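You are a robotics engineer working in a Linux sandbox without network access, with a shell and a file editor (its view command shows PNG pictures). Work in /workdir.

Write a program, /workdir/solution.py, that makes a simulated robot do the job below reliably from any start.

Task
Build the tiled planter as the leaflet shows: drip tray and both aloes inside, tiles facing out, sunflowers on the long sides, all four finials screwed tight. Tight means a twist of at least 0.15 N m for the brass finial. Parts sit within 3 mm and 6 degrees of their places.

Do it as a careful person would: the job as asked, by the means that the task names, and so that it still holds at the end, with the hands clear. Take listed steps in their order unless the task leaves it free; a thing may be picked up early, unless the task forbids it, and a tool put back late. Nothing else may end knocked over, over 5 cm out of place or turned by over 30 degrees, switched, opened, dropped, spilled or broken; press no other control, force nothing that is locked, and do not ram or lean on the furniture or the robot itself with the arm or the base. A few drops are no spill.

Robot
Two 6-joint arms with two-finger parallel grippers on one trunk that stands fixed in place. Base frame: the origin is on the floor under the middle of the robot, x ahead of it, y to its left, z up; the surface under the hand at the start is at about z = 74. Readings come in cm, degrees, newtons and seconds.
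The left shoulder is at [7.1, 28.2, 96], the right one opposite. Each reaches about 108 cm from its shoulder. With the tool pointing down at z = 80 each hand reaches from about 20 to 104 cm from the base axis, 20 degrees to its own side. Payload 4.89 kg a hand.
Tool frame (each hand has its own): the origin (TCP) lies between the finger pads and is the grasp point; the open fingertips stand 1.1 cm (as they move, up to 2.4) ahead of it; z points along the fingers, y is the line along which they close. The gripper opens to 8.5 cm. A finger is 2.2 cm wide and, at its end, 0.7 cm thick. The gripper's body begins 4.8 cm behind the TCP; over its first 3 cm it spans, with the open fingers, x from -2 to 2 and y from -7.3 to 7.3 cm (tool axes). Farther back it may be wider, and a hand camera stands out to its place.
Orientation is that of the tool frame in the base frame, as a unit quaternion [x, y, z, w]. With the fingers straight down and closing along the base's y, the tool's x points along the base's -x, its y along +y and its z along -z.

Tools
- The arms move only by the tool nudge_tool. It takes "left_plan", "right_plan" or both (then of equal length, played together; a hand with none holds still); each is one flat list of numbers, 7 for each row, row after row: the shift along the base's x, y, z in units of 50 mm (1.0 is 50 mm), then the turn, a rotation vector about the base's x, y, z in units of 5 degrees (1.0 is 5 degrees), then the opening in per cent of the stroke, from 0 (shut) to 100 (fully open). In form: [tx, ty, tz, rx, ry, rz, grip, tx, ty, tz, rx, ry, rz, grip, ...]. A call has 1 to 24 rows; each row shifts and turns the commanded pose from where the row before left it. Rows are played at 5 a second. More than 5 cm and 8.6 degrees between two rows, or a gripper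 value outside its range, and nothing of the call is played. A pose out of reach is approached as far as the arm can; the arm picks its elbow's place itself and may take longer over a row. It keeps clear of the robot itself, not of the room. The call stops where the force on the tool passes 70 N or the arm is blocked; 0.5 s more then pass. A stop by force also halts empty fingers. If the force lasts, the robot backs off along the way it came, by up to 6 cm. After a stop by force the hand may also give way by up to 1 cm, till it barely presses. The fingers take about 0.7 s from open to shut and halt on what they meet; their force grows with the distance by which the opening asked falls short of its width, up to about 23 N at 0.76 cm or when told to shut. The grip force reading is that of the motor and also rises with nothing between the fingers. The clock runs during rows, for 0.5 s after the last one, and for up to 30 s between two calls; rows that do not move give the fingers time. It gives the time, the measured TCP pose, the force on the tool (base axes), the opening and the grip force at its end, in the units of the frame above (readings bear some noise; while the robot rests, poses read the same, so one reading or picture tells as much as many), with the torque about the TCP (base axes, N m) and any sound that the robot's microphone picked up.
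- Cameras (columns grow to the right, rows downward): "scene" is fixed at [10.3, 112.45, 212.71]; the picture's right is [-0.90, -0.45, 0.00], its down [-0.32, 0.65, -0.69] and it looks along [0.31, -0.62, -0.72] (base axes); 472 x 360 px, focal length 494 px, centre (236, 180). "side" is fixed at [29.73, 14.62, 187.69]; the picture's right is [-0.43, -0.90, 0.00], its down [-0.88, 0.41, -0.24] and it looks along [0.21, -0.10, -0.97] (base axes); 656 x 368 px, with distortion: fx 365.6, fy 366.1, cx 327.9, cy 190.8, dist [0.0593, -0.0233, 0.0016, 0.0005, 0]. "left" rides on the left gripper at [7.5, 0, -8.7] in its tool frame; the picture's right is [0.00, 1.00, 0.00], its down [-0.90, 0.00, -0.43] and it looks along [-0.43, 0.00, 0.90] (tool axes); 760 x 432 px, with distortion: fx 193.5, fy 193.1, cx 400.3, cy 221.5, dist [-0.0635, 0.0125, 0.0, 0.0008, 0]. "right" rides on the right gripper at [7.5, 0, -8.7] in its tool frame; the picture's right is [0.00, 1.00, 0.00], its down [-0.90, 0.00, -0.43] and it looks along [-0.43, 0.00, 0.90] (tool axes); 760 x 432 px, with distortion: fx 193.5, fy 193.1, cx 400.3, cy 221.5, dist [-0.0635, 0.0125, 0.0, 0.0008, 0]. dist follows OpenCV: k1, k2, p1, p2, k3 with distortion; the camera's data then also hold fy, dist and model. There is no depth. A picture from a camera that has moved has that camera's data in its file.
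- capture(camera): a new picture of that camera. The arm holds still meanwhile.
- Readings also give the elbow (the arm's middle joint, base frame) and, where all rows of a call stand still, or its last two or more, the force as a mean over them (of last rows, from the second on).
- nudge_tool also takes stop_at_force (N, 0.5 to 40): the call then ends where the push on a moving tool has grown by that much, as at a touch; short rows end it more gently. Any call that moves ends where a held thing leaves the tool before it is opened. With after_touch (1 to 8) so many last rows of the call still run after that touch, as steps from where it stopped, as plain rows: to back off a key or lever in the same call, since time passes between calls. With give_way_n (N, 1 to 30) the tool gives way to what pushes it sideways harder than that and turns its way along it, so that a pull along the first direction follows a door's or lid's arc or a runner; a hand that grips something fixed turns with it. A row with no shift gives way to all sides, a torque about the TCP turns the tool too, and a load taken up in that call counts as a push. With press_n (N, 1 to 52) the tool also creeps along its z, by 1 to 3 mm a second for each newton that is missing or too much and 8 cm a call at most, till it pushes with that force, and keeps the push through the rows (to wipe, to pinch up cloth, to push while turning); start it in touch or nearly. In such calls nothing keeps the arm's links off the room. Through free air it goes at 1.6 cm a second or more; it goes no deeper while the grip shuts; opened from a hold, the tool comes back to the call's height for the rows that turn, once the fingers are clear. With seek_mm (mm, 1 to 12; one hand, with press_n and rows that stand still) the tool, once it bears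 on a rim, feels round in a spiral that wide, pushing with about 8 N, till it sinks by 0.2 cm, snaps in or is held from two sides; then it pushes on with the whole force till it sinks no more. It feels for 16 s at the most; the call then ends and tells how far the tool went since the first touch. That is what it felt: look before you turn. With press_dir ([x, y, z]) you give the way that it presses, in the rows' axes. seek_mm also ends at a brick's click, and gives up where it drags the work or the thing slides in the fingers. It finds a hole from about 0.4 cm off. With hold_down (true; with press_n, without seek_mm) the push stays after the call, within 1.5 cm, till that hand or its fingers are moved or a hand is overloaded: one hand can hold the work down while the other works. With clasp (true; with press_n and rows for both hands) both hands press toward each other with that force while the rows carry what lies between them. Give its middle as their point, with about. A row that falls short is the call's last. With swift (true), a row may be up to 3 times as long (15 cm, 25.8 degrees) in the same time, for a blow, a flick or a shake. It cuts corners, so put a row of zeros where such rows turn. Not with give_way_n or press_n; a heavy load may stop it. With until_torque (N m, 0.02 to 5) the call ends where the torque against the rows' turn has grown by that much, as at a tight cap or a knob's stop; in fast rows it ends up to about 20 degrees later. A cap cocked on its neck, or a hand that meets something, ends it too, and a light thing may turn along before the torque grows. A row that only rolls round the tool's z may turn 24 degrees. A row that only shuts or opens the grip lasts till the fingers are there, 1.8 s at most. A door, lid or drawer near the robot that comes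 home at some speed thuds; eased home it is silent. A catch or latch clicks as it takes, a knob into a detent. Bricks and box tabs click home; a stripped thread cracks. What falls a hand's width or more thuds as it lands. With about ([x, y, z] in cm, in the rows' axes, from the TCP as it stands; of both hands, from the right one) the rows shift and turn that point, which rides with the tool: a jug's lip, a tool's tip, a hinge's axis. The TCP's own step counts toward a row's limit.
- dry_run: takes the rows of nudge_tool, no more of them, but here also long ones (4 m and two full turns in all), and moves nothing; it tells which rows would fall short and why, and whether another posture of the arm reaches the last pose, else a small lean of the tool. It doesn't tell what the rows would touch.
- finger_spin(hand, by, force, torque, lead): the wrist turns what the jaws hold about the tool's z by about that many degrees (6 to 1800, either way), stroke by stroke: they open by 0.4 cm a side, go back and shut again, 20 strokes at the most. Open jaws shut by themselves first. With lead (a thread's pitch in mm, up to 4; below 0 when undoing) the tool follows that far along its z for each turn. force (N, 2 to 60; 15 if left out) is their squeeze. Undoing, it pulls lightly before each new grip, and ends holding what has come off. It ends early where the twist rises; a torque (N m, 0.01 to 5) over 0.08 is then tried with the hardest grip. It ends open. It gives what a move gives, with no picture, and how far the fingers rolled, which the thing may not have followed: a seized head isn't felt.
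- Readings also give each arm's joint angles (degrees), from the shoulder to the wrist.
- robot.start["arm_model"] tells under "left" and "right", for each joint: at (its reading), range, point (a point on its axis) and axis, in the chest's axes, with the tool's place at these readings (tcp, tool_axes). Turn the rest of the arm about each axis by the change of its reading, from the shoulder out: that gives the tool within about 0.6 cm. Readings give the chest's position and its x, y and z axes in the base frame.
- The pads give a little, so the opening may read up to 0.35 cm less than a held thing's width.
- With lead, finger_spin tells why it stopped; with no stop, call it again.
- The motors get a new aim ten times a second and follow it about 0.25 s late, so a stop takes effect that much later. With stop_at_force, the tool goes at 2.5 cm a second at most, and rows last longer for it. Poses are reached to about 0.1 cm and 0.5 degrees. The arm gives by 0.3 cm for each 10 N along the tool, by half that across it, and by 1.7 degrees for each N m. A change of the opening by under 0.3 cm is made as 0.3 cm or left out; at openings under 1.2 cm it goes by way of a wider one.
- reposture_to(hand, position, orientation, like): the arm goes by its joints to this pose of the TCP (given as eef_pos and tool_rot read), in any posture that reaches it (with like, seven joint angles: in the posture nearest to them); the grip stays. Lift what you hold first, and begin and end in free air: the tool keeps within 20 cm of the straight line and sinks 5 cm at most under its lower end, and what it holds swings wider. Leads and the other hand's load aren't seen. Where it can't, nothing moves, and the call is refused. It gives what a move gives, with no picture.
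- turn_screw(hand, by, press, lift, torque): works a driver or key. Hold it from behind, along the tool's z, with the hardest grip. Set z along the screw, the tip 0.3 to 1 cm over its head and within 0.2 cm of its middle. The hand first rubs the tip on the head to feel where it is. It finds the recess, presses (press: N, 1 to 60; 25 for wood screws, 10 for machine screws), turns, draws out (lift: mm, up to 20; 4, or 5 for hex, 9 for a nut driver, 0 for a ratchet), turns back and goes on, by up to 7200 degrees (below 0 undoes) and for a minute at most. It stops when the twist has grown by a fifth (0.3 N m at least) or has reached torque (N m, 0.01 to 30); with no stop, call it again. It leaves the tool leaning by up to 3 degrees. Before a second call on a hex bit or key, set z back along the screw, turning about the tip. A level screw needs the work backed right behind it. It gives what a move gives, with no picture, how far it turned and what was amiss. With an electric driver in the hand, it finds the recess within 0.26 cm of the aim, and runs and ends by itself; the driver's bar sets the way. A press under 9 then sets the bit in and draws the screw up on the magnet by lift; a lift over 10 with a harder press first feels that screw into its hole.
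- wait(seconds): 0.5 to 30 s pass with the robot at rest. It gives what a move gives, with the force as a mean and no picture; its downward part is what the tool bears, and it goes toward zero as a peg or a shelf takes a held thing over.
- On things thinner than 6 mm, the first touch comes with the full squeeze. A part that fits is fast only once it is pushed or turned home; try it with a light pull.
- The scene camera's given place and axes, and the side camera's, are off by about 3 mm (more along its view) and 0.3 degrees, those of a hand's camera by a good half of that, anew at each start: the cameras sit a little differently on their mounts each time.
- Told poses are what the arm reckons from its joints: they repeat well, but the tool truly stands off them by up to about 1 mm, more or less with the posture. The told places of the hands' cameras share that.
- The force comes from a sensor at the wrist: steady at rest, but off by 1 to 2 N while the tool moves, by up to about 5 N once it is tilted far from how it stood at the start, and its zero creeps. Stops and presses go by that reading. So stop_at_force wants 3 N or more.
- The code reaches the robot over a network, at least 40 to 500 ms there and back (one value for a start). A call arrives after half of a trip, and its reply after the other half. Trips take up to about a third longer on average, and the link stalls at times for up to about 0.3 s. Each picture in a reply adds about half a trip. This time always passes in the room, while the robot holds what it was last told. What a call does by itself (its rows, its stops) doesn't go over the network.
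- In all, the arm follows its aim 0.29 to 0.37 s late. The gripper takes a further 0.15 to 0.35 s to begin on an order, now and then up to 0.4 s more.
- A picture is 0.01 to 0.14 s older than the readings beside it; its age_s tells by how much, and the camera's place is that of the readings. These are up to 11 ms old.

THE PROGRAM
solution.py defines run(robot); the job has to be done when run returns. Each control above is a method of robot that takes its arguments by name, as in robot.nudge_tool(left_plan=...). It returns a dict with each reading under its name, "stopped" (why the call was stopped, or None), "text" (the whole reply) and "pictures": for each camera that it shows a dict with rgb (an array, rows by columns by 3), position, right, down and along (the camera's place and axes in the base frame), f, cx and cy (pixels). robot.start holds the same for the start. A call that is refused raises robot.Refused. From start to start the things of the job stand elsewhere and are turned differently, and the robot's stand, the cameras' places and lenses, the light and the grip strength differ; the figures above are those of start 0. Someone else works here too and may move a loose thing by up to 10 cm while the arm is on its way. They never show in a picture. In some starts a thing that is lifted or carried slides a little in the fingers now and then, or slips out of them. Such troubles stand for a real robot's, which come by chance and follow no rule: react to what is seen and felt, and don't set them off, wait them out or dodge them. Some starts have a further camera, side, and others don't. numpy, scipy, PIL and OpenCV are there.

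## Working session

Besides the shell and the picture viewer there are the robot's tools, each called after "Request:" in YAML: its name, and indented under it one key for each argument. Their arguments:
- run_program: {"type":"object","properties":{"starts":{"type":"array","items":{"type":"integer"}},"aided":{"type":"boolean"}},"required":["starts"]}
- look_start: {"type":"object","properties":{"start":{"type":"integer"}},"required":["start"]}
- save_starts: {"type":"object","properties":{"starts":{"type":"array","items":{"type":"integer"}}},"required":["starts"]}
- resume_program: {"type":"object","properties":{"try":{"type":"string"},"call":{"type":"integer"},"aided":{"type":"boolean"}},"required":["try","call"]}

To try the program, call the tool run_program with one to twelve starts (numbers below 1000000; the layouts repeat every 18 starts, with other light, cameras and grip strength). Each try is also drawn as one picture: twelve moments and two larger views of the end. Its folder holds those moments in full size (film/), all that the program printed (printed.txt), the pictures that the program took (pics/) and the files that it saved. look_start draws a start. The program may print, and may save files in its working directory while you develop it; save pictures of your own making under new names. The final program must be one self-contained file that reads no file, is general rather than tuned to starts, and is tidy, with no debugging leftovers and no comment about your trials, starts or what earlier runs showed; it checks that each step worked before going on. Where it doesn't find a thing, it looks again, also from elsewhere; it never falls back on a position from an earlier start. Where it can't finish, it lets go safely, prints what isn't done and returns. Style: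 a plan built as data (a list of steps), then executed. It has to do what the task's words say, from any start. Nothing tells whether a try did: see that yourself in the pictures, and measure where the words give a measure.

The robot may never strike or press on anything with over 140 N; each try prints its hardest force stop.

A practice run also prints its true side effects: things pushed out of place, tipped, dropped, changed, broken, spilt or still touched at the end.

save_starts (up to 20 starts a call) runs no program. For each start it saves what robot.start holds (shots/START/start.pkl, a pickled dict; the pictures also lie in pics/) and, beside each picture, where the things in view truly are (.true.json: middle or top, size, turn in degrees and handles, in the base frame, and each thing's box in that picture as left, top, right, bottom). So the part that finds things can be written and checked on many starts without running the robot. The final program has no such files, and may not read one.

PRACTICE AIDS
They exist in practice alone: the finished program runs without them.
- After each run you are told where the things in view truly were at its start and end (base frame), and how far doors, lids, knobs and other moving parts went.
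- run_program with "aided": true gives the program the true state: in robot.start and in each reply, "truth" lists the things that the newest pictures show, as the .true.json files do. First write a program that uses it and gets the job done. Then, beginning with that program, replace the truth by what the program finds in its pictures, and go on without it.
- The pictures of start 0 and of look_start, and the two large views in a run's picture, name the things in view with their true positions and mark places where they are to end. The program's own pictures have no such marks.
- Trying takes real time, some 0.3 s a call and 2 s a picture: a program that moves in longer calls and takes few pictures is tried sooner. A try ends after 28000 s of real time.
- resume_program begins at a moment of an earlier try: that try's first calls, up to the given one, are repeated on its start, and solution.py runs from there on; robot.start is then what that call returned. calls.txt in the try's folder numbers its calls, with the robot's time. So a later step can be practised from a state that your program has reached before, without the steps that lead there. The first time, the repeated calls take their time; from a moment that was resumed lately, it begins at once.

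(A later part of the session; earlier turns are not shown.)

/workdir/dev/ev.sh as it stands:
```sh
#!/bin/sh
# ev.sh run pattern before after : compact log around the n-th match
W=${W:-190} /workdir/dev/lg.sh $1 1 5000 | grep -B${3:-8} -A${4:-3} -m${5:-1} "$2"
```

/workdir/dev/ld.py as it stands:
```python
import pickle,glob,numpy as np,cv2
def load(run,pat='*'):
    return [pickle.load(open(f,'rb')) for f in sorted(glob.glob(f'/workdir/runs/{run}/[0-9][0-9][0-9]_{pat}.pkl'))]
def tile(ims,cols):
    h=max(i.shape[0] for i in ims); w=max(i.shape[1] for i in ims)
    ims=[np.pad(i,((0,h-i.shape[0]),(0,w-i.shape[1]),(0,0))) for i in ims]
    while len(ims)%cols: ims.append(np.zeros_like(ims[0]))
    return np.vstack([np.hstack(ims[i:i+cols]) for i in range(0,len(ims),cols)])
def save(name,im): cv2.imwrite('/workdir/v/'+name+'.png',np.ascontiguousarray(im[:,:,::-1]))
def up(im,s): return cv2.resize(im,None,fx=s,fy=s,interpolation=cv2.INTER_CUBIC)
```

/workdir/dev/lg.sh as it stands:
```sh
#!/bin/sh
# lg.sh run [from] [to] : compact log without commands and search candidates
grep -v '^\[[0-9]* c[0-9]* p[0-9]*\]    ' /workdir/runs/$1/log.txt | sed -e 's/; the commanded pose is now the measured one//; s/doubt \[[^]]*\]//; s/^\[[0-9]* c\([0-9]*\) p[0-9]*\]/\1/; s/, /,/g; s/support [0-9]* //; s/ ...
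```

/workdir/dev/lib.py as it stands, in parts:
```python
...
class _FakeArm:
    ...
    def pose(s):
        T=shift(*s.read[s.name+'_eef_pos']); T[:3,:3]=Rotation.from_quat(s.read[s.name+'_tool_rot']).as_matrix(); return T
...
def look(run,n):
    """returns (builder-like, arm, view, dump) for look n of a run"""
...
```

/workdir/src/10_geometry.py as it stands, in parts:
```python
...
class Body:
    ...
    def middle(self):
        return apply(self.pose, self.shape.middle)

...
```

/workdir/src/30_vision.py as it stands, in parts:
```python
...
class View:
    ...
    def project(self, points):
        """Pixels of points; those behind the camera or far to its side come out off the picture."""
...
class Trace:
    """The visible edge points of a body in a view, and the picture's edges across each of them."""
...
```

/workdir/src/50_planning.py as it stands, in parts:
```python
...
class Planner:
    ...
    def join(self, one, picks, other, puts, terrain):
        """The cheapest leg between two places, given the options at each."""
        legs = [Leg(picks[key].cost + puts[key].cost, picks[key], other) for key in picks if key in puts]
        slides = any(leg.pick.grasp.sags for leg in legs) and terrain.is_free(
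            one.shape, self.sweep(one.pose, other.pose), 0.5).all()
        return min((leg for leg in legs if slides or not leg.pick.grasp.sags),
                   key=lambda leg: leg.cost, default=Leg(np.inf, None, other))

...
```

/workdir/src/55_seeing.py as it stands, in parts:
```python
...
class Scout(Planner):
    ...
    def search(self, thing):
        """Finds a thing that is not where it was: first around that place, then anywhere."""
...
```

```bash
cd /workdir && python3 dev/hold.py 016 tile | cut -c1-150 | head -50
```

```text
31 393 r tile firm 0.74 [-0.05,0.04,-0.03] 1/0 | loose 0.86 [-0.1,0.03,-0.18] [-0.1,1.2,0.3] [-0.12,0.1,0.15] 1/1 | insert sunflower tile left -0.02 
31 414 r tile firm 0.77 [0.03,0,0.35] 4/0 | loose 0.89 [0.1,0.03,0.2] [-0.1,4.4,0.3] [-0.28,0.28,0.34] 4/5 | insert sunflower tile left 7.74 
31 416 r tile firm 0.81 [0.02,0.02,0.29] 4/0 | loose 0.96 [0.21,0.01,-0.18] [0,2.5,0.1] [-0.19,0.21,0.61] 4/3 | insert sunflower tile left 7.74 
31 425 r tile firm 0.74 [0.06,0.14,0.34] 5/0 | loose 0.83 [0.11,-0.04,-0.0] [0.2,0.2,-0.6] [0.06,0.23,0.39] 5/0 | insert sunflower tile left 2.44 
32 378 r tile firm 0.68 [-0.07,-0.07,0.12] 1/0 | loose 0.81 [-0.19,0.07,-0.11] [-0.2,1.5,0.8] [-0.05,0.05,0.21] 1/2 | insert sunflower tile left 7.70 
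32 401 r tile firm 0.87 [-0.09,-0.29,0.25] 3/0 | loose 0.93 [-0.24,0.03,-0.04] [-0.1,-0.5,0.3] [-0.04,-0.02,0.18] 3/0 | insert sunflower tile left 8.7
32 410 r tile firm 0.76 [0,-0.32,0.54] 6/1 | loose 0.92 [-0.33,0.01,0.31] [-0.1,-1.6,0.2] [0,-0.01,0.09] 6/2 | insert sunflower tile left 0.86 
32 539 y tile firm 0.73 [0.25,0.03,-0.08] 1/0 | loose 0.84 [0.26,0.05,0.03] [-0.1,0.9,0.5] [-0.06,0.09,0.01] 1/1 | insert daisy tile left 7.62 
32 546 y tile firm 0.72 [-0.07,-0.21,0.08] 1/0 | loose 0.84 [0.17,-0.06,0.09] [0.2,2.7,-0.6] [-0.06,0.15,0.14] 1/3 | insert daisy tile left 1.90 
34 295 r tile firm 0.81 [-0.13,-0.05,0.05] 0/0 | loose 0.93 [-0.18,0.02,-0.23] [0,2.4,0.2] [-0.07,0.03,0.28] 0/3 | insert sunflower tile left 0.00 
34 427 y tile firm 0.83 [0.04,-0.08,0.11] 0/0 | loose 0.95 [0.14,0.02,-0.15] [-0.1,1.7,0.2] [-0.12,0.02,0.35] 0/1 | insert daisy tile left 7.67 
34 435 y tile firm 0.83 [-0.16,-0.1,-0.1] 1/0 | loose 0.94 [0.17,-0.02,0.04] [0,0.9,-0.2] [-0.13,0.12,-0.05] 1/1 | insert daisy tile left 0.01 
35 297 r tile firm 0.82 [-0.03,-0.07,0.07] 1/0 | loose 0.95 [-0.14,-0.01,-0.14] [0,1.5,-0.0] [0.05,-0.07,0.2] 1/2 | insert sunflower tile left -0.10 
35 320 r tile firm 0.75 [0.01,0.07,0.03] 1/0 | loose 0.91 [-0.14,0.02,-0.2] [0,2.9,0.2] [0.03,0.07,0.26] 1/3 | insert sunflower tile left 7.69 
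35 398 y tile firm 0.81 [-0.06,0.15,0.01] 1/0 | loose 0.94 [0.12,-0.03,-0.16] [0.1,2.1,-0.4] [-0.05,-0.03,0.27] 1/2 | insert daisy tile left -0.05 
36 399 y tile firm 0.67 [-0.06,0.14,0.04] 0/0 | loose 0.86 [-0.16,0.02,-0.21] [0,3.5,0.2] [-0.05,0.15,0.29] 0/3 | insert daisy tile left 7.21 
36 422 y tile firm 0.76 [0.07,-0.12,-0.01] 1/0 | loose 0.90 [-0.13,-0.02,-0.1] [0,2.2,-0.1] [0.09,-0.12,0.11] 1/2 | insert daisy tile left 7.13 
37 315 r tile firm 0.72 [-0.06,0.01,-0.02] 0/0 | loose 0.83 [-0.11,-0.02,-0.08] [0.1,4.2,-0.4] [0.03,0.16,0.14] 0/4 | insert sunflower tile left 0.00 
37 388 y tile firm 0.37 [0.01,-0.16,-0.03] 0/0 | loose 0.59 [0.12,-0.04,-0.11] [0.1,5.8,-0.6] [-0.37,0.03,0.3] 0/6 | insert daisy tile left -0.00 
37 425 y tile firm 0.72 [0.01,-0.06,0.2] 2/0 | loose 0.83 [0.04,0.03,-0.36] [-0.1,3.1,0.4] [0.09,-0.11,0.65] 2/3 | insert daisy tile left 7.90 
38 301 r tile firm 0.84 [-0.12,0.05,0.02] 0/0 | loose 0.97 [-0.12,-0.02,-0.13] [0.1,1.2,-0.3] [-0.04,0.02,0.13] 0/1 | insert sunflower tile left -0.10
39 293 r tile firm 0.70 [-0.07,0.11,0.04] 1/0 | loose 0.85 [-0.09,0.04,-0.19] [-0.1,2.4,0.4] [-0.07,0.11,0.26] 1/2 | insert sunflower tile left 7.27 
39 336 r tile firm 0.74 [0.01,0.04,0.01] 0/0 | loose 0.85 [-0.02,0.05,-0.17] [-0.1,4.0,0.6] [-0.18,0.03,0.29] 0/4 | insert sunflower tile left -0.03 
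39 356 r tile firm 0.64 [0.12,0.07,0.66] 0/0 | loose 0.75 [0.18,0.05,0.49] [0,-0.1,0.5] [-0.05,0.06,0.16] 0/0 | insert sunflower tile left -0.09 
39 420 y tile firm 0.73 [-0.02,-0.08,0.0] 1/0 | loose 0.87 [-0.17,-0.03,-0.18] [0.1,4.2,-0.4] [-0.02,-0.11,0.24] 1/5 | insert daisy tile left 7.69 
40 256 r tile firm 0.74 [-0.04,0.16,-0.02] 1/0 | loose 0.90 [0.18,-0.04,-0.06] [0.1,3.0,-0.4] [-0.05,-0.18,0.19] 1/3 | insert sunflower tile left 7.62
40 266 r tile firm 0.86 [-0.01,-0.4,-0.31] 7/0 | loose 0.87 [0,0.03,0.04] [-0.1,0.4,0.2] [-0.01,-0.36,-0.34] 7/0 | insert sunflower tile left 0.12 
40 292 r tile firm 0.75 [-0.04,0.13,-0.03] 0/0 | loose 0.90 [0.2,-0.04,-0.19] [0.1,2.6,-0.4] [-0.05,-0.15,0.29] 0/3 | insert sunflower tile left 7.66 
40 302 r tile firm 0.90 [-0.03,-0.23,-0.13] 3/0 | loose 0.93 [0.06,-0.01,-0.1] [0,0,-0.1] [-0.03,-0.22,-0.03] 3/0 | insert sunflower tile left 0.08 
40 328 r tile firm 0.70 [-0.01,0.17,-0.02] 1/0 | loose 0.92 [0.3,-0.02,-0.16] [0,1.0,-0.3] [-0.03,-0.15,0.21] 1/1 | insert sunflower tile left 6.77 
40 353 r tile firm 0.73 [-0.04,0.17,-0.02] 0/0 | loose 0.91 [-0.26,0.02,-0.19] [-0.1,3.3,0.4] [-0.05,0.06,0.17] 0/3 | insert sunflower tile left 7.69 
40 387 r tile firm 0.77 [0.01,0.15,-0.04] 1/0 | loose 0.93 [0.18,-0.03,-0.02] [0.1,4.0,-0.3] [-0.02,-0.26,0.18] 1/4 | insert sunflower tile left 7.67 
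40 396 r tile firm 0.77 [0.05,0.4,-0.15] 4/0 | loose 0.90 [0.27,-0.02,0.02] [0.1,2.2,-0.2] [0.07,0,-0.01] 4/2 | insert sunflower tile left 0.08 
40 423 r tile firm 0.71 [-0.01,0.12,0.04] 1/0 | loose 0.88 [-0.16,0.02,-0.2] [-0.1,3.9,0.3] [-0.01,0.14,0.3] 1/4 | insert sunflower tile left 7.69 
40 458 r tile firm 0.76 [0,0.06,-0.01] 0/0 | loose 0.92 [-0.17,0.02,-0.13] [-0.1,3.4,0.2] [0,0.06,0.16] 0/3 | insert sunflower tile left 7.66 
40 502 r tile firm 0.46 [0.04,0.12,-0.06] 1/0 | loose 0.61 [0.13,-0.03,-0.23] [0.3,1.5,-0.4] [0.04,-0.15,0.09] 1/2 | insert sunflower tile left 7.68 
40 571 y tile firm 0.62 [-0.03,-0.45,-0.39] 7/0 | loose 0.73 [-0.18,-0.02,-0.26] [0,-4.3,-0.2] [-0.02,-0.1,0.06] 7/4 | insert daisy tile left 0.10 
40 595 y tile firm 0.65 [-0.17,-0.07,0.0] 1/0 | loose 0.79 [-0.13,-0.04,-0.27] [0.2,2.4,-0.5] [-0.1,-0.08,0.28] 1/2 | insert daisy tile left -0.08 
41 376 r tile firm 0.68 [0.12,0.05,-0.03] 0/0 | loose 0.82 [0.12,-0.06,-0.08] [0.2,2.2,-0.6] [0.01,-0.12,0.16] 0/2 | insert sunflower tile left -0.11 
41 397 r tile firm 0.60 [0.01,0.1,-0.05] 0/0 | loose 0.88 [0.2,-0.01,-0.16] [0,6.4,-0.2] [-0.3,-0.32,0.38] 0/6 | insert sunflower tile left 7.23 
41 404 r tile firm 0.73 [-0.07,0.28,-0.09] 2/0 | loose 0.87 [0.19,0.04,0.01] [-0.1,3.0,0.3] [-0.08,-0.09,0.06] 2/3 | insert sunflower tile left 0.01 
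41 511 y tile firm 0.63 [0.16,-0.07,-0.08] 0/0 | loose 0.77 [0,-0.01,-0.2] [0.1,5.2,-0.2] [-0.04,0.07,0.27] 0/5 | insert daisy tile left -0.06 
41 533 y tile firm 0.54 [-0.08,0.05,-0.0] 0/0 | loose 0.74 [0.19,0.03,-0.35] [0,3.7,0.2] [0.15,-0.12,0.5] 0/4 | insert daisy tile left 7.66 
42 282 r tile firm 0.81 [0.05,-0.03,0.08] 0/0 | loose 0.95 [-0.17,-0.02,-0.19] [0,1.7,-0.2] [0.06,0.09,0.25] 0/2 | insert sunflower tile left 7.82 
42 304 r tile firm 0.70 [0.03,0.03,-0.06] 1/0 | loose 0.90 [0.17,-0.02,-0.26] [0,3.2,-0.1] [0.05,0.3,0.35] 1/3 | insert sunflower tile left 7.59 
42 341 r tile firm 0.81 [0.04,-0.04,0.1] 0/0 | loose 0.96 [0.16,-0.01,-0.18] [0,2.6,-0.0] [0.06,0.2,0.41] 0/3 | insert sunflower tile left 7.56 
```

```bash
cd /workdir && cat > dev/ins.py <<'EOF'
import re,sys,glob,numpy as np,collections
from scipy.spatial.transform import Rotation as R
pat=sys.argv[1]; kind=sys.argv[2]; verbose=len(sys.argv)>3
cnt=collections.Counter()
for f in sorted(glob.glob(f'/workdir/runs/{pat}*/log.txt')):
    L=[l for l in open(f)]; row=[]
    for i,l in enumerate(L):
        m=re.match(r'\[\d+ c(\d+) p\d+\]   insert (.*?) left (\S+) lateral \[(.*?)\]',l)
        if not m or m.group(2).split()[-1]!=kind: continue
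        prev=[x for x in L[i-5:i] if '  seek' in x]
        if prev: continue
        left=float(m.group(3))
        if left<0.6: row.append('.'); cnt['clean']+=1; continue
        c=[x for x in L[i-4:i] if 'nudge' in x]
        g=lambda x:(np.array(eval(re.search(r' F(\[.*?\])',x).group(1))),np.array(eval(re.search(r' M(\[.*?\])',x).group(1))))
        rv=eval(re.search(r'\](\[.*?\]) o',c[-1]).group(1)); Rm=R.from_rotvec(rv,degrees=True).as_matrix()
        (F1,M1),(F0,M0)=g(c[-1]),g(c[-2]); dF=Rm.T@(F1-F0); dM=Rm.T@(M1-M0)
        sk=next((x for x in L[i:i+4] if '  seek' in x),''); nx=next((x for x in L[i+1:i+8] if '  insert' in x),'')
        l2=float(re.search(r'left (\S+)',nx).group(1)) if nx else -9
        lat=re.search(r'lateral \[(.*?)\]',nx); lat=Rm.T@np.r_[[float(x) for x in lat.group(1).split()],0] if lat else np.zeros(3)
        ok=l2<1.0; cnt['seek ok' if ok else 'fail']+=1; row.append('s' if ok else 'F')
        if verbose: print(f.split('/')[-2][-2:],m.group(1),'left %.2f Fz %.1f M %.2f %.2f -> %.2f lat %.2f %.2f'%(left,dF[2],dM[0],dM[1],l2,*lat[:2]),re.sub(r'\d+\.?\d*','#',sk.split('seek',1)[1])[:45] if sk else '')
    if not verbose: print(f.split('/')[-2][-2:],''.join(row),end=' | ')
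print(dict(cnt))
EOF
for k in post tile frame finial; do python3 dev/ins.py 016 $k; done; python3 dev/ins.py 016 tile v | cut -c1-110 | head -48
```

```text
31 ..s..sss | 32 Fss..ss | 33 .s..Fs | 34 s.s.F.s | 35 ss..ss | 36 .s..ss | 37 ss..s. | 38 .s...s | 39 ss...s | 40 ss..s. | 41 sFF...ss | 42 ss..ss | {'clean': 35, 'seek ok': 38, 'fail': 5}
31 .Fs | 32 ..sFs....Fss | 33  | 34 .s...F.. | 35 ..s... | 36 .s..ss | 37 s....s | 38 ....F... | 39 ss...s | 40 F.F.sF.F.F.sss.F.. | 41 .F.....s | 42 sF.ss... | {'clean': 53, 'fail': 13, 'seek ok': 23}
31  | 32 s | 33  | 34 s | 35 Fs | 36 . | 37 . | 38 . | 39 s | 40 . | 41 s | 42 . | {'seek ok': 5, 'fail': 1, 'clean': 5}
31  | 32 .... | 33  | 34 .... | 35 .... | 36  | 37  | 38 .... | 39 . | 40 . | 41 .. | 42 ... | {'clean': 23}
31 420 left 7.74 Fz -1.2 M -0.06 0.10 -> 7.69 lat -0.08 0.09  None lateral [ #  -#  #]

31 429 left 2.44 Fz -0.7 M -0.13 0.12 -> 0.17 lat -0.42 -0.04  stopped in row # (left hand): it sank and be
32 382 left 7.70 Fz -1.2 M -0.11 -0.09 -> 0.02 lat 0.21 -0.01  None lateral [ # -#  #]

32 405 left 8.78 Fz -1.1 M -0.13 -0.13 -> 4.81 lat 0.87 0.04  stopped in row # (left hand): it sank and be
32 414 left 0.86 Fz -1.1 M 0.04 -0.00 -> 0.32 lat -0.05 -0.16  None lateral [# #  #]

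32 541 left 7.62 Fz -2.1 M -0.02 0.12 -> 7.05 lat -0.38 -0.05  None lateral [ # -#  #]

32 550 left 1.90 Fz -0.4 M -0.05 -0.09 -> 0.11 lat -0.04 0.03  stopped in row # (right hand): it sank and b
32 579 left 7.69 Fz -1.2 M -0.05 -0.00 -> -0.01 lat -0.10 -0.24  None lateral [ # -# -#  ]

34 325 left 7.30 Fz -1.4 M -0.07 -0.03 -> -0.13 lat 0.20 0.01  stopped in row # (left hand): it sank and be
34 431 left 7.67 Fz -2.1 M -0.02 0.13 -> 7.46 lat -0.05 0.00  None lateral [ # -#  #]

35 324 left 7.69 Fz -1.2 M -0.00 0.02 -> -0.02 lat 0.25 0.11  None lateral [-#  # -#]

36 286 left 7.52 Fz 0.7 M -0.04 0.02 -> -0.02 lat 0.13 0.02  stopped in row # (left hand): it sank and be
36 403 left 7.21 Fz -1.1 M -0.04 0.02 -> -0.48 lat 0.27 0.20  None lateral [-#  #  -#]

36 424 left 7.13 Fz 0.3 M 0.11 0.06 -> -0.46 lat 0.08 0.10  None lateral [-#  # -#]

37 268 left 7.29 Fz -1.7 M -0.12 -0.00 -> -0.13 lat 0.20 -0.07  stopped in row # (left hand): it sank and be
37 429 left 7.90 Fz -1.5 M 0.06 0.01 -> 0.21 lat 0.15 -0.18  None lateral [# # #]

38 392 left 7.63 Fz -0.8 M -0.00 -0.09 -> 7.14 lat -0.19 0.20  None lateral [-#  #   #]

39 297 left 7.27 Fz -1.1 M -0.00 -0.09 -> -0.14 lat 0.25 -0.08  stopped in row # (left hand): it sank and be
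39 319 left 7.54 Fz 0.2 M -0.02 0.03 -> -0.03 lat 0.37 -0.05  stopped in row # (left hand): it sank and be
39 424 left 7.69 Fz -1.6 M -0.01 0.08 -> 0.03 lat 0.16 0.09  stopped in row # (left hand): it sank and be
40 260 left 7.62 Fz -0.9 M -0.04 -0.07 -> 6.88 lat -0.53 0.03  None lateral [-#  #  #]

40 296 left 7.66 Fz -1.4 M 0.01 0.04 -> 7.04 lat -0.44 0.21  stopped in row # (left hand): it sank and be
40 332 left 6.77 Fz -0.9 M 0.03 0.06 -> -0.60 lat -0.09 0.56  None lateral [-#  # -# ]

40 357 left 7.69 Fz -0.9 M 0.09 0.08 -> 7.66 lat -0.17 -0.07  None lateral [-# -#  #]

40 391 left 7.67 Fz -1.8 M 0.06 0.02 -> 4.32 lat -0.77 -0.09  None lateral [#  # #]

40 427 left 7.69 Fz -1.2 M -0.04 -0.05 -> 7.64 lat -0.13 -0.32  None lateral [-# -#   #]

40 462 left 7.66 Fz -1.7 M 0.01 -0.06 -> -0.03 lat 0.32 -0.05  stopped in row # (left hand): it sank and be
40 483 left 7.23 Fz -1.5 M -0.14 0.07 -> -0.12 lat -0.24 0.12  stopped in row # (left hand): it sank and be
40 506 left 7.68 Fz -1.6 M -0.05 0.08 -> -0.03 lat -0.33 -0.10  None lateral [ #  # -#]

40 566 left 7.62 Fz -1.1 M -0.01 -0.08 -> 6.77 lat 0.58 0.07  None lateral [-#  #  #]
```

```bash
cd /workdir && python3 dev/ins.py 016 post v | grep -v '^$' | awk '{print $1,$4,$11,$13,$14}' | paste -sd'|' | cut -c1-1400; cat > dev/bias.py <<'EOF'
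import re,sys,glob,numpy as np,collections
from scipy.spatial.transform import Rotation as R
D=collections.defaultdict(list)
for f in sorted(glob.glob(f'/workdir/runs/{sys.argv[1]}*/log.txt')):
    Rm=None; ctx=''
    for l in open(f):
        m=re.match(r'\[\d+ c\d+ p\d+\]     (left|right) nudge .*?\](\[.*?\]) o',l)
        if m: Rm=R.from_rotvec(eval(m.group(2)),degrees=True).as_matrix(); arm=m.group(1)
        if ' == ' in l: ctx=l.split(' == ')[1]
        if '  hold ' in l: held=l.split('hold ')[1].split(' [')[0].split()[-1]; hc=l.split()[1]
        m=re.match(r'\[\d+ (c\d+) p\d+\]   (refit \w+ ?\w*|base) \[.*TRUTH d(\[.*?\])',l)
        if m and Rm is not None and Rm[2,2]<-0.98 and int(ctx.split()[0])>3:
            d=Rm.T@eval(m.group(3)); k=m.group(2).split()[-1]
            if k=='base': k='base/'+(held if hc==m.group(1) else 'empty')
            if np.linalg.norm(d)<0.5: D[k].append(d); D[f.split('/')[-2][-2:],arm[0],k].append(d)
for k,v in D.items():
    if isinstance(k,str): print(k,len(v),np.mean(v,0).round(3)[:2],np.std(v,0).round(3)[:2])
for s in range(31,43): print(s,' '.join('%s:%s %s'%(a,k,np.mean(D[str(s),a,k],0).round(2)[:2]) for a in 'lr' for k in('tile','base/tile') if D.get((str(s),a,k))))
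EOF
python3 dev/bias.py 016; grep -h '\] mount' runs/016_start*/log.txt | sed 's/.*mount//; s/doubt.*//' | paste - - | tr -d ' '
```

```text
31 1.53 -9.00 0.00 0.00|31 1.50 -9.00 0.00 0.00|31 9.35 -0.06 -0.10 -0.03|31 9.30 -0.05 0.00 0.00|32 10.47 9.34 -0.05 0.10|32 9.37 -0.03 0.09 -0.09|32 9.34 -0.03 -0.21 -0.05|32 9.32 -0.04 -0.17 -0.11|32 10.49 -0.03 -0.08 0.03|33 9.35 -0.03 -0.11 0.10|33 10.44 9.34 -0.08 0.10|33 10.45 0.03 0.03 0.13|34 9.38 0.01 -0.12 -0.07|34 9.10 0.12 -0.18 -0.00|34 10.44 9.35 -0.20 0.08|34 10.43 -0.04 -0.25 -0.17|35 10.35 -0.02 -0.14 0.08|35 9.35 -0.03 0.05 -0.04|35 9.32 -0.05 -0.21 0.09|35 10.45 -0.03 -0.16 0.10|36 10.38 -0.06 -0.16 0.02|36 9.36 -0.03 -0.01 -0.08|36 9.37 -0.03 -0.04 -0.07|37 9.40 -0.01 -0.16 -0.10|37 10.45 -0.05 -0.14 0.04|37 9.32 -0.04 -0.06 -0.03|38 9.34 -0.04 -0.04 -0.01|38 9.32 -0.08 -0.03 -0.02|39 10.47 -0.05 -0.23 0.03|39 10.45 -0.07 0.13 -0.08|39 10.42 -0.07 -0.27 -0.06|40 9.33 -0.04 0.07 -0.01|40 9.33 -0.04 -0.20 0.19|40 9.34 -0.04 -0.01 0.10|41 9.33 -0.07 0.01 0.05|41 10.46 9.32 0.32 -0.02|41 10.46 9.36 -0.18 0.12|41 10.45 0.14 -0.09 0.11|41 10.46 -0.04 -0.16 0.05|42 10.45 -0.05 -0.23 -0.12|42 9.38 -0.01 0.01 -0.09|42 10.48 -0.02 -0.22 -0.08|42 10.45 -0.01 -0.03 -0.02|{'clean': ok':   
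tray 15 [ 0.058 -0.033] [0.084 0.072]
base/tray 10 [0.061 0.003] [0.106 0.084]
base/empty 346 [-0.008  0.01 ] [0.11  0.108]
post 89 [-0.043  0.024] [0.079 0.087]
base/post 73 [ 0.019 -0.001] [0.118 0.082]
base/frame 9 [ 0.021 -0.024] [0.127 0.131]
base/finial 24 [-0.012  0.043] [0.079 0.115]
tile 2 [-0.101 -0.013] [0.029 0.048]
base/tile 2 [-0.009  0.036] [0.115 0.08 ]
31 
32 
33 
34 
35 
36 
37 
38 
39 l:tile [-0.07 -0.06] l:base/tile [-0.12  0.12]
40 l:tile [-0.13  0.04] l:base/tile [ 0.11 -0.04]
41 
42 
right[-0.0,0.08,0.03][-0.0,0.1,0.1]0.64	left[-0.01,0.04,0.14][-0.2,-0.1,-0.0]0.65
right[0.11,0.17,-0.37][-0.1,0.0,-0.0]0.73	left[-0.06,0.07,0.41][0.0,-0.0,0.0]0.74
right[-0.07,0.2,0.01][-0.1,-0.1,-0.0]0.73	left[-0.19,0.08,-0.51][0.1,-0.0,0.0]0.70
right[0.02,-0.02,0.02][-0.1,-0.1,-0.1]0.71	left[-0.11,-0.06,-0.2][0.1,0.1,0.1]0.73
right[0.08,0.08,0.12][-0.1,-0.0,-0.0]0.66	left[-0.05,0.01,-0.48][0.1,-0.1,-0.0]0.68
right[0.05,-0.01,-0.34][0.2,0.1,0.0]0.69	left[-0.03,0.17,0.02][0.2,0.0,0.0]0.70
right[-0.1,-0.01,-0.29][-0.1,0.1,0.1]0.56	left[0.02,0.08,-0.2][0.2,-0.1,-0.1]0.67
right[-0.27,0.06,-0.16][0.1,-0.0,0.1]0.70	left[0.07,-0.06,0.15][0.1,0.0,-0.0]0.69
right[-0.08,0.02,0.11][0.1,-0.1,0.0]0.73	left[0.03,-0.09,-0.19][0.1,-0.0,-0.0]0.63
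right[0.05,0.06,-0.3][0.1,-0.0,-0.0]0.61	left[0.04,0.23,-0.47][-0.2,-0.1,-0.0]0.68
right[-0.19,0.04,-0.03][-0.0,0.1,0.1]0.66	left[0.05,0.1,0.04][0.0,-0.1,-0.0]0.67
right[0.09,0.1,-0.37][0.1,-0.1,-0.1]0.69	left[-0.09,-0.04,-0.13][-0.0,0.1,0.1]0.71
```

```bash
cd /workdir && grep -h '\] take .*tile' runs/016_start*/log.txt | sed 's/.*\(left\|right\) lean/\1/; s/cost \([0-9]*\).*/c\1/' | sort | uniq -c | paste -sd' '; awk '/== 13 /{p=1} p' runs/016_start40/log.txt | sed -e 's/^\[[0-9]* c\([0-9]*\) p[0-9]*\] */\1 /; s/, /,/g; s/TRUTH.*//' | cut -c1-230 | sed -n 9,24p
```

```text
      1 left 0 c10       1 left 10 c10       7 left 20 c10       1 left 20 c11       1 left 20 c12       1 left 20 c13       9 left 20 c7      27 left 20 c8      16 left 20 c9       2 right 0 c1       1 right 20 c10      12 right 20 c8       3 right 20 c9
251 left nudge ['stop_'] t635.9 [66.23,19.85,83.84][-114.0,-118.4,-20.4] o2.4 F[0.9,-1.0,0.6] M[0.11,0.1,0.07]   
252 left nudge [] t638.1 [66.23,19.85,83.85][-114.6,-118.0,-20.6] o0.68 F[1.0,-1.0,0.5] M[0.12,0.07,0.07]   
252 grasp opening 0.68 of 0.68 err [-0.01,0.02,-0.03][-0.3,0.1,0.1] F [ 1.  -1.   0.5]
253 left nudge [] t640.0 [66.21,19.86,87.69][-114.7,-117.9,-20.4] o0.68 F[0.3,-0.9,-1.1] M[0.12,0.02,0.02]   
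254 left nudge [] t646.1 [79.07,4.71,100.27][90.2,-135.5,15.5] o0.68 F[-0.8,0.3,-0.6] M[0.0,-0.13,0.05]   
255 left nudge [] t648.2 [80.81,2.65,97.82][113.5,-118.8,20.4] o0.68 F[-1.3,1.0,-0.4] M[-0.08,-0.19,0.08]   
256 hold sunflower tile [0.0,-0.04,-0.0][0.1,0.0,-0.4] foot [ 0.01 -0.05 -0.  ] score 0.74 support 44 
256 hold sunflower tile [0.18,-0.04,-0.06][0.1,3.0,-0.4] foot [ 0.58 -0.05 -0.03] score 0.90 support 47 
256 base [76.49,5.14,74.0][0.0,0.0,87.8] moved [0.02,-0.05,0.0][0.0,0.0,0.4] z 0.00 score 0.58 support 350 
257 left nudge ['stop_'] t651.9 [80.98,2.76,94.69][114.2,-118.4,20.4] o0.68 F[-0.7,0.6,-0.5] M[-0.03,-0.11,0.05]   
258 left nudge ['stop_'] t653.5 [80.98,2.76,94.69][114.2,-118.4,20.4] o0.68 F[-0.6,0.9,-0.1] M[-0.04,-0.11,0.05]   
259 left nudge ['stop_'] t655.1 [80.98,2.76,94.69][114.2,-118.4,20.4] o0.68 F[-0.7,1.0,-0.3] M[-0.06,-0.11,0.06]   
260 left nudge ['stop_'] t658.5 [80.96,2.79,92.99][114.0,-118.2,20.7] o0.68 F[-0.5,0.4,0.9] M[0.01,-0.08,0.04] stopped in row 12 (left hand): the force on the tool changed by as much as was asked  
260 insert sunflower tile left 7.62 lateral [-0.02  0.01] F [-0.5  0.4  0.9] 
261 left nudge ['press','seek_','press'] t676.3 [80.91,3.11,92.52][117.6,-114.6,22.2] o0.68 F[-2.0,1.3,4.6] M[-0.27,-0.11,0.03]  ['the left tool went since the first touch: [-0.06,0.29,-0.44]'] 
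261 seek None lateral [-0.07  0.33  7.15]
```

```bash
cd /workdir; W=150 dev/ev.sh 016_start41 'set down as' 6 12 | grep -v '  hold' ; echo; W=150 dev/lg.sh 016_start41 1 5000 | awk '/== 22/{p=1} p' | grep -v '  hold\|  base' | head -60
```

```text
56 take finial [61.17,-18.1,75.22][119.7,15.0,-119.7] right lean 45 cost 7.6 to [48.0,-22.0,74.0][0,0,53.6]
58   refit finial [61.3,-18.19,75.22][124.1,6.7,-124.1] moved [0,0.12,-0.11][8.1,0,0] score 0.63 
58 take finial [61.3,-18.19,75.22][124.1,6.7,-124.1] right lean 45 cost 8.8 to [48.0,-22.0,74.0][0,0,53.6]
60   refit finial [61.25,-18.14,75.22][121.9,11.0,-121.9] moved [0,-0.05,0.05][-4.1,0,0] score 0.60 
60   refit finial [61.33,-18.17,75.22][123.0,9.0,-123.0] moved [0,-0.02,-0.02][-2.2,0,0] score 0.61 
63   grasp opening 2.51 of 2.48 err [-0.04,0.02,0.03][0.3,0.2,-0.1] F [ 0.7 -1.5  0.9]
63 SETBACK stand the base within reach: the finial can't be set down as it is held 
79 found finial at [49.95,-21.38,75.22][-75.5,65.1,75.5] 
79 site [74.71,-14.44,74.0][0,0,103.6] -> [68.71,-9.94,74.0][0,0,53.6] cost 23.7
79 take finial [58.76,-13.25,75.22][-112.2,27.0,112.2] left lean 45 cost 7.7 to [52.0,-6.0,74.0][0,0,53.6]
82   refit finial [58.89,-13.25,75.22][-113.6,24.9,113.6] moved [0,-0.06,-0.12][-2.3,0,0] score 0.75 
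85   grasp opening 2.48 of 2.48 err [-0.01,-0.04,0.02][0.1,0,0.1] F [ 0.   3.1 -1.9]
85 SETBACK stand the base within reach: the finial can't be set down as it is held 
99 found finial at [51.95,-6.29,74.0][0,0,0] 
99 site [74.71,-14.44,74.0][0,0,103.6] -> [68.71,-9.94,74.0][0,0,53.6] cost 19.7

632 == 22 screw on finial 1 of 4 t1421.2 cpu 86 mem 166
632 take finial [51.95,-6.29,74.0][0,0,0] right lean 0 cost 0.0 to [67.21,-20.08,85.78][0,0,53.8]
634   refit finial [51.89,-6.39,74.0][0,0,0] moved [-0.07,-0.09,0][0,0,0] score 0.53 
634   refit finial [51.89,-6.39,74.0][0,0,0] moved [-0.07,-0.09,0][0,0,0] score 0.53 
637   grasp opening 3.21 of 2.48 err [-0.05,-0.01,-0.02][0.1,-0.1,0.1] F [0.2 0.7 1.5]
638 SETBACK screw on finial 1 of 4: the fingers missed the finial 
638 take finial [51.89,-6.39,74.0][0,0,0] right lean 0 cost 1.5 to [67.21,-20.08,85.78][0,0,53.8]
641   refit finial [51.95,-6.49,74.0][0,0,0] moved [0.06,-0.11,0][0,0,0] score 0.59 
641   refit finial [51.95,-6.51,74.0][0,0,0] moved [0.06,-0.12,0][0,0,0] score 0.60 
644   grasp opening 3.21 of 2.48 err [-0.03,-0.02,0][-0.3,0.2,0.1] F [0.  0.5 1.3]
645 SETBACK screw on finial 1 of 4: the fingers missed the finial 
645 take finial [51.95,-6.51,74.0][0,0,0] left lean 0 cost 4.6 to [67.21,-20.08,85.78][0,0,53.8]
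649   refit finial [52.28,-6.63,74.0][0,0,0] moved [0.34,-0.12,0][0,0,0] score 0.50 
649   refit finial [52.45,-6.69,74.0][0,0,0] moved [0.5,-0.18,0][0,0,0] score 0.54 
649 take finial [52.45,-6.69,74.0][0,0,0] left lean 0 cost 4.7 to [67.21,-20.08,85.78][0,0,53.8]
651   refit finial [52.37,-6.68,74.0][0,0,0] moved [-0.08,0.01,0][0,0,0] score 0.51 
651   refit finial [52.39,-6.69,74.0][0,0,0] moved [-0.06,0,0][0,0,0] score 0.51 
656   grasp opening 2.4 of 2.48 err [-0.05,0.06,-0.09][0.1,0,0] F [-1.  -0.3  3.8]
663   insert finial left 0.51 lateral [ 0.   -0.02] F [-0.9  0.6  0.7] 
664   seek None lateral [-0.35 -0.13  0.5 ]
665   insert finial left 0.50 lateral [-0.35 -0.11] F [0.1 0.6 1.2] 
665 SETBACK screw on finial 1 of 4: the finial does not go in 
681 found finial at [53.64,-5.9,74.0][0,0,0] 
681 take finial [53.64,-5.9,74.0][0,0,0] left lean 0 cost 5.9 to [67.17,-20.1,85.78][0,0,54.0]
683   refit finial [53.9,-6.05,74.0][0,0,0] moved [0.26,-0.14,0][0,0,0] score 0.55 
683   refit finial [53.94,-6.08,74.0][0,0,0] moved [0.3,-0.18,0][0,0,0] score 0.58 
683 take finial [53.94,-6.08,74.0][0,0,0] left lean 0 cost 5.9 to [67.17,-20.1,85.78][0,0,54.0]
685   refit finial [53.86,-6.05,74.0][0,0,0] moved [-0.08,0.03,0][0,0,0] score 0.58 
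685   refit finial [53.87,-6.06,74.0][0,0,0] moved [-0.07,0.02,0][0,0,0] score 0.58 
690   grasp opening 2.43 of 2.48 err [-0.03,-0.05,0.02][0.1,0.2,0.1] F [-0.3  0.4  0.6]
697   insert finial left 0.51 lateral [-0.02 -0.07] F [-0.8  0.4  1.4] 
698   seek None lateral [0.3  0.05 0.54]
699   insert finial left 0.54 lateral [0.31 0.05] F [-0.5  0.6  0.7] 
699 SETBACK screw on finial 1 of 4: the finial does not go in 
712 found finial at [53.71,-5.96,74.0][0,0,0] 
712 take finial [53.71,-5.96,74.0][0,0,0] right lean 0 cost 7.0 to [67.18,-20.07,85.78][0,0,54.1]
715   refit finial [53.6,-5.98,74.0][0,0,0] moved [-0.11,-0.03,0][0,0,0] score 0.44 
715   refit finial [53.6,-5.97,74.0][0,0,0] moved [-0.11,-0.02,0][0,0,0] score 0.47 
720   grasp opening 3.27 of 2.48 err [0.03,0.02,-0.08][0,0,-0.1] F [ 0.3 -0.1  1.3]
721 SETBACK screw on finial 1 of 4: the fingers missed the finial 
```

```bash
cd /workdir/dev && cat > v1.py <<'EOF'
from lib import *
# v1.py out kind run:n ...   crops around the things of a kind nearest to the tool
ims=[]
for a in sys.argv[3:]:
    run,n=a.split(':'); run=run if '_' in run else R+run; R=run[:9]
    b,arm,v,d=look(run,int(n))
    t=min([t for t in b.things if t.kind.name==sys.argv[2]],key=lambda t:np.linalg.norm(t.middle[:2]-arm.pose[:2,3]))
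    c=v.project(t.middle); r=int(max(30,1.5*t.shape.radius*193/np.linalg.norm(t.middle-v.eye))); S=max(1,round(130/r))
    lo=np.maximum(c-r,0).astype(int); hi=(c+r).astype(int); im=up(v.rgb[lo[1]:hi[1],lo[0]:hi[0]],S).copy()
    for p in Trace(t,v,2,[o for o in b.things if o is not t]).pixels: cv2.circle(im,tuple(np.round(((p-lo+.5)*S-.5)*8).astype(int)),4,(0,255,255),-1,cv2.LINE_AA,3)
    cv2.putText(im,run[-2:]+':'+n,(2,12),0,.45,(255,0,0),1); ims.append(im)
H=max(i.shape[0] for i in ims); W=max(i.shape[1] for i in ims); k=max(1,min(len(ims),1150//W))
ims=[np.pad(i,((0,H-i.shape[0]),(0,W-i.shape[1]),(0,0))) for i in ims]; ims+=[np.zeros_like(ims[0])]*(-len(ims)%k)
_Im=__import__('PIL.Image').Image.fromarray(np.vstack([np.hstack(ims[i:i+k]) for i in range(0,len(ims),k)])); _Im.save('/workdir/v/'+sys.argv[1]+'.png')
EOF
for s in 32 39 42 40; do echo == $s; W=125 ./lg.sh 016_start$s 1 5000 | awk '/== 2[2-5]/{p=1} p' | grep -v '  hold\|  base\|misfit\|spin None' | grep -B4 'SETBACK' | grep -v '^--' | sed 's/screw on finial . of 4//; s/ err .*//; s/moved.*score//' | head -22; done
```

```text
== 32
751   refit finial [75.24,21.09,75.22][-36.4,84.5,36.4]  0.74 
751 take finial [75.24,21.09,75.22][-36.4,84.5,36.4] left lean 45 cost 7.7 to [76.0,20.0,74.0][0,0,78.5]
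753   refit finial [75.2,21.13,75.22][-36.2,84.6,36.2]  0.78 
758   grasp opening 2.49 of 2.48
758 SETBACK : the finial can't be set down as it is held 
774 take finial [76.0,21.73,74.0][0,0,0] left lean 0 cost 1.5 to [74.62,-1.91,85.78][0,0,78.5]
776   refit finial [75.92,21.74,74.0][0,0,0]  0.44 
776   refit finial [76.1,21.68,74.0][0,0,0]  0.48 
781   grasp opening 3.13 of 2.48
782 SETBACK : the fingers missed the finial 
785 take finial [75.96,21.46,74.0][0,0,0] left lean 0 cost 3.0 to [74.62,-1.91,85.78][0,0,78.5]
787   refit finial [75.8,21.66,74.0][0,0,0]  0.43 
787   refit finial [75.95,21.48,74.0][0,0,0]  0.47 
792   grasp opening 3.07 of 2.48
793 SETBACK : the fingers missed the finial 
801   grasp opening 2.67 of 2.48
807   insert finial left 0.49 lateral [0.   0.02] F [0.  0.5 1.9] 
808   seek None lateral [ 0.07 -0.39  0.45]
809   insert finial left 0.45 lateral [ 0.06 -0.41] F [0.5 0.4 2.6] 
809 SETBACK : the finial does not go in 
832   grasp opening 2.67 of 2.48
839   insert finial left 0.52 lateral [ 0.01 -0.02] F [0.2 0.1 2.9] 
== 39
515 take finial [75.4,-11.94,75.22][126.0,2.8,-126.0] right lean 45 cost 7.8 to [74.0,-12.0,74.0][0,0,2.5]
518   refit finial [75.28,-12.01,75.22][-126.8,1.1,126.8]  0.60 
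518   refit finial [75.3,-11.88,75.22][125.3,4.3,-125.3]  0.62 
523   grasp opening 2.48 of 2.48
525 SETBACK : the finial slipped out of the fingers 
532 found finial at [62.19,-21.79,75.22][-86.8,56.0,86.8] 
532 take finial [61.41,21.83,75.22][97.7,45.3,-97.7] right lean 45 cost 7.8 to [72.0,-12.0,74.0][0,0,2.5]
534   refit finial [61.39,21.81,75.22][96.7,46.3,-96.7]  0.68 
539   grasp opening 2.48 of 2.48
540 SETBACK : the finial slipped out of the fingers 
548 take finial [60.88,21.34,74.0][0,0,0] left lean 0 cost 0.0 to [65.48,1.47,85.78][0,0,2.5]
550   refit finial [60.88,21.23,74.0][0,0,0]  0.50 
550   refit finial [60.88,21.23,74.0][0,0,0]  0.50 
555   grasp opening 3.19 of 2.48
556 SETBACK : the fingers missed the finial 
559 take finial [59.97,21.81,74.0][0,0,0] left lean 0 cost 1.5 to [65.48,1.47,85.78][0,0,2.5]
561   refit finial [59.92,21.83,74.0][0,0,0]  0.48 
561   refit finial [59.9,21.83,74.0][0,0,0]  0.49 
566   grasp opening 3.16 of 2.48
567 SETBACK : the fingers missed the finial 
579   grasp opening 2.64 of 2.48
586   insert finial left 0.52 lateral [0.05 0.  ] F [0.5 0.5 1.2] 
== 42
532 take finial [81.86,3.78,74.0][0,0,85.7] left lean 0 cost 0.1 to [62.03,-5.3,85.78][0,0,86.5]
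534   refit finial [81.87,3.8,74.0][0,0,85.7]  0.48 
534   refit finial [81.89,3.81,74.0][0,0,85.7]  0.48 
536   grasp opening 3.13 of 2.48
537 SETBACK : the fingers missed the finial 
548 take finial [82.83,3.74,74.0][0,0,85.7] left lean 0 cost 1.7 to [62.03,-5.3,85.78][0,0,86.5]
550   refit finial [82.85,3.77,74.0][0,0,85.7]  0.47 
550   refit finial [82.85,3.77,74.0][0,0,85.7]  0.47 
554   grasp opening 2.65 of 2.48
555 SETBACK : the finial slipped out of the fingers 
571   grasp opening 2.4 of 2.48
578   insert finial left 0.47 lateral [0.03 0.01] F [0.2 1.5 1.8] 
579   seek None lateral [-0.32 -0.06  0.45]
580   insert finial left 0.45 lateral [-0.35 -0.04] F [0.2 1.2 1.5] 
580 SETBACK : the finial does not go in 
605   grasp opening 2.65 of 2.48
612   insert finial left 0.52 lateral [0.04 0.02] F [-0.3 -0.1  0.7] 
613   seek None lateral [-0.25 -0.03  0.48]
614   insert finial left 0.48 lateral [-0.26 -0.04] F [ 0.2 -0.3  0.2] 
614 SETBACK : the finial does not go in 
645   refit finial [48.87,-9.37,75.22][-66.3,71.1,66.3]  0.79 
645 take finial [48.87,-9.37,75.22][-66.3,71.1,66.3] right lean 45 cost 7.7 to [50.0,-8.0,74.0][0,0,86.6]
== 40
673 take finial [80.87,-17.69,75.22][-122.0,10.7,122.0] right lean 45 cost 7.7 to [72.0,-16.0,74.0][0,0,86.5]
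675   refit finial [80.91,-17.57,75.22][-122.9,9.1,122.9]  0.61 
675   refit finial [80.92,-17.58,75.22][-122.8,9.3,122.8]  0.62 
678   grasp opening 2.48 of 2.48
678 SETBACK : the finial can't be set down as it is held 
703   insert finial left 0.43 lateral [0.02 0.03] F [-0.2  0.3  0.2] 
704   seek None lateral [-0.03  0.32  0.31]
705   insert finial left 0.28 lateral [-0.01  0.33] F [-0.5  0.4  0.9] 
706   spin the grip shut on nothing z 14.67
710 SETBACK : the finial did not come tight 
710 SETBACK : the finial did not come tight 
710 SETBACK : the finial did not come tight 
710 SETBACK : the finial did not come tight 
```

```bash
cd /workdir/dev && export OMP_NUM_THREADS=1 OPENBLAS_NUM_THREADS=1; python3 v1.py fin finial 016_start41:634 41:649 41:715 32:776 39:550 42:534 39:518 41:82; W=150 ./lg.sh 016_start42 1 5000 | grep -n 'finial' | sed -n 1,22p | grep -v '  hold' | sed 's/ err .*//; s/moved.*score//' | cut -c1-130; awk '/ c523 /{p=1} p' ../runs/016_start39/log.txt | sed -e 's/^\[[0-9]* c\([0-9]*\) p[0-9]*\] */\1 /; s/, /,/g; s/TRUTH.*//' | cut -c1-130 | head -4
```

```text
5:37 near [('base',np.float64(0.51)),('post',np.float64(0.6)),('finial',np.float64(0.63))]
6:37 mount right [0.09,0.1,-0.37][0.1,-0.1,-0.1] 0.69  ['base','post','finial']
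7:47 near [('base',np.float64(0.59)),('post',np.float64(0.66)),('finial',np.float64(0.6))]
8:47 mount left [-0.09,-0.04,-0.13][0,0.1,0.1] 0.71  ['base','post','finial']
27:47   refit finial [54.86,-9.42,75.22][8.1,89.7,-8.1]  0.67 
28:47   refit finial [48.65,-4.37,75.22][-8.5,89.7,8.5]  0.71 
29:47   refit finial [45.92,4.39,75.22][11.4,89.5,-11.4]  0.71 
30:47   refit finial [78.67,-3.77,75.22][45.9,81.3,-45.9]  0.63 
34:52 take finial [54.86,-9.42,75.22][8.1,89.7,-8.1] right lean 0 cost 10.2 to [64.6,-15.89,75.22][3.4,90.0,-3.4]
35:55   refit finial [54.85,-9.36,75.22][8.1,89.7,-8.1]  0.65 
37:61 SETBACK stand the base within reach: the finial slipped out of the fingers 
38:69 found finial at [56.22,-10.22,74.0][0,0,0] 
40:69 take finial [56.22,-10.22,74.0][0,0,0] left lean 0 cost 2.4 to [82.0,4.0,74.0][0,0,85.7]
41:72   refit finial [56.32,-10.25,74.0][0,0,0]  0.55 
42:72   refit finial [56.34,-10.24,74.0][0,0,0]  0.55 
46:83 take finial [78.67,-3.77,75.22][45.9,81.3,-45.9] right lean 45 cost 7.9 to [68.0,-16.0,74.0][0,0,85.7]
47:87   refit finial [78.61,-3.85,75.22][45.0,81.6,-45.0]  0.72 
284:506 == 22 screw on finial 1 of 4 t1264.5 cpu 77 mem 166
523 right nudge [] t1226.2 [72.74,-12.03,76.71][-4.8,135.0,2.0] o2.48 F[-1.8,0.9,0.8] M[-0.09,-0.14,-0.08]   
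523 grasp opening 2.48 of 2.48 err [0.02,0.03,-0.04][-0.1,0.1,-0.1] F [-1.8  0.9  0.8]
524 right nudge [] t1227.6 [72.75,-12.05,78.42][-4.7,135.0,1.9] o2.48 F[-1.7,0.8,-1.4] M[-0.08,-0.26,-0.13]   
525 right nudge [] t1230.4 [74.04,-12.81,80.92][-50.6,-160.7,-5.1] o0.0 F[0.4,0.9,0.4] M[-0.11,0.07,-0.01] stopped in row 11 (righ
```

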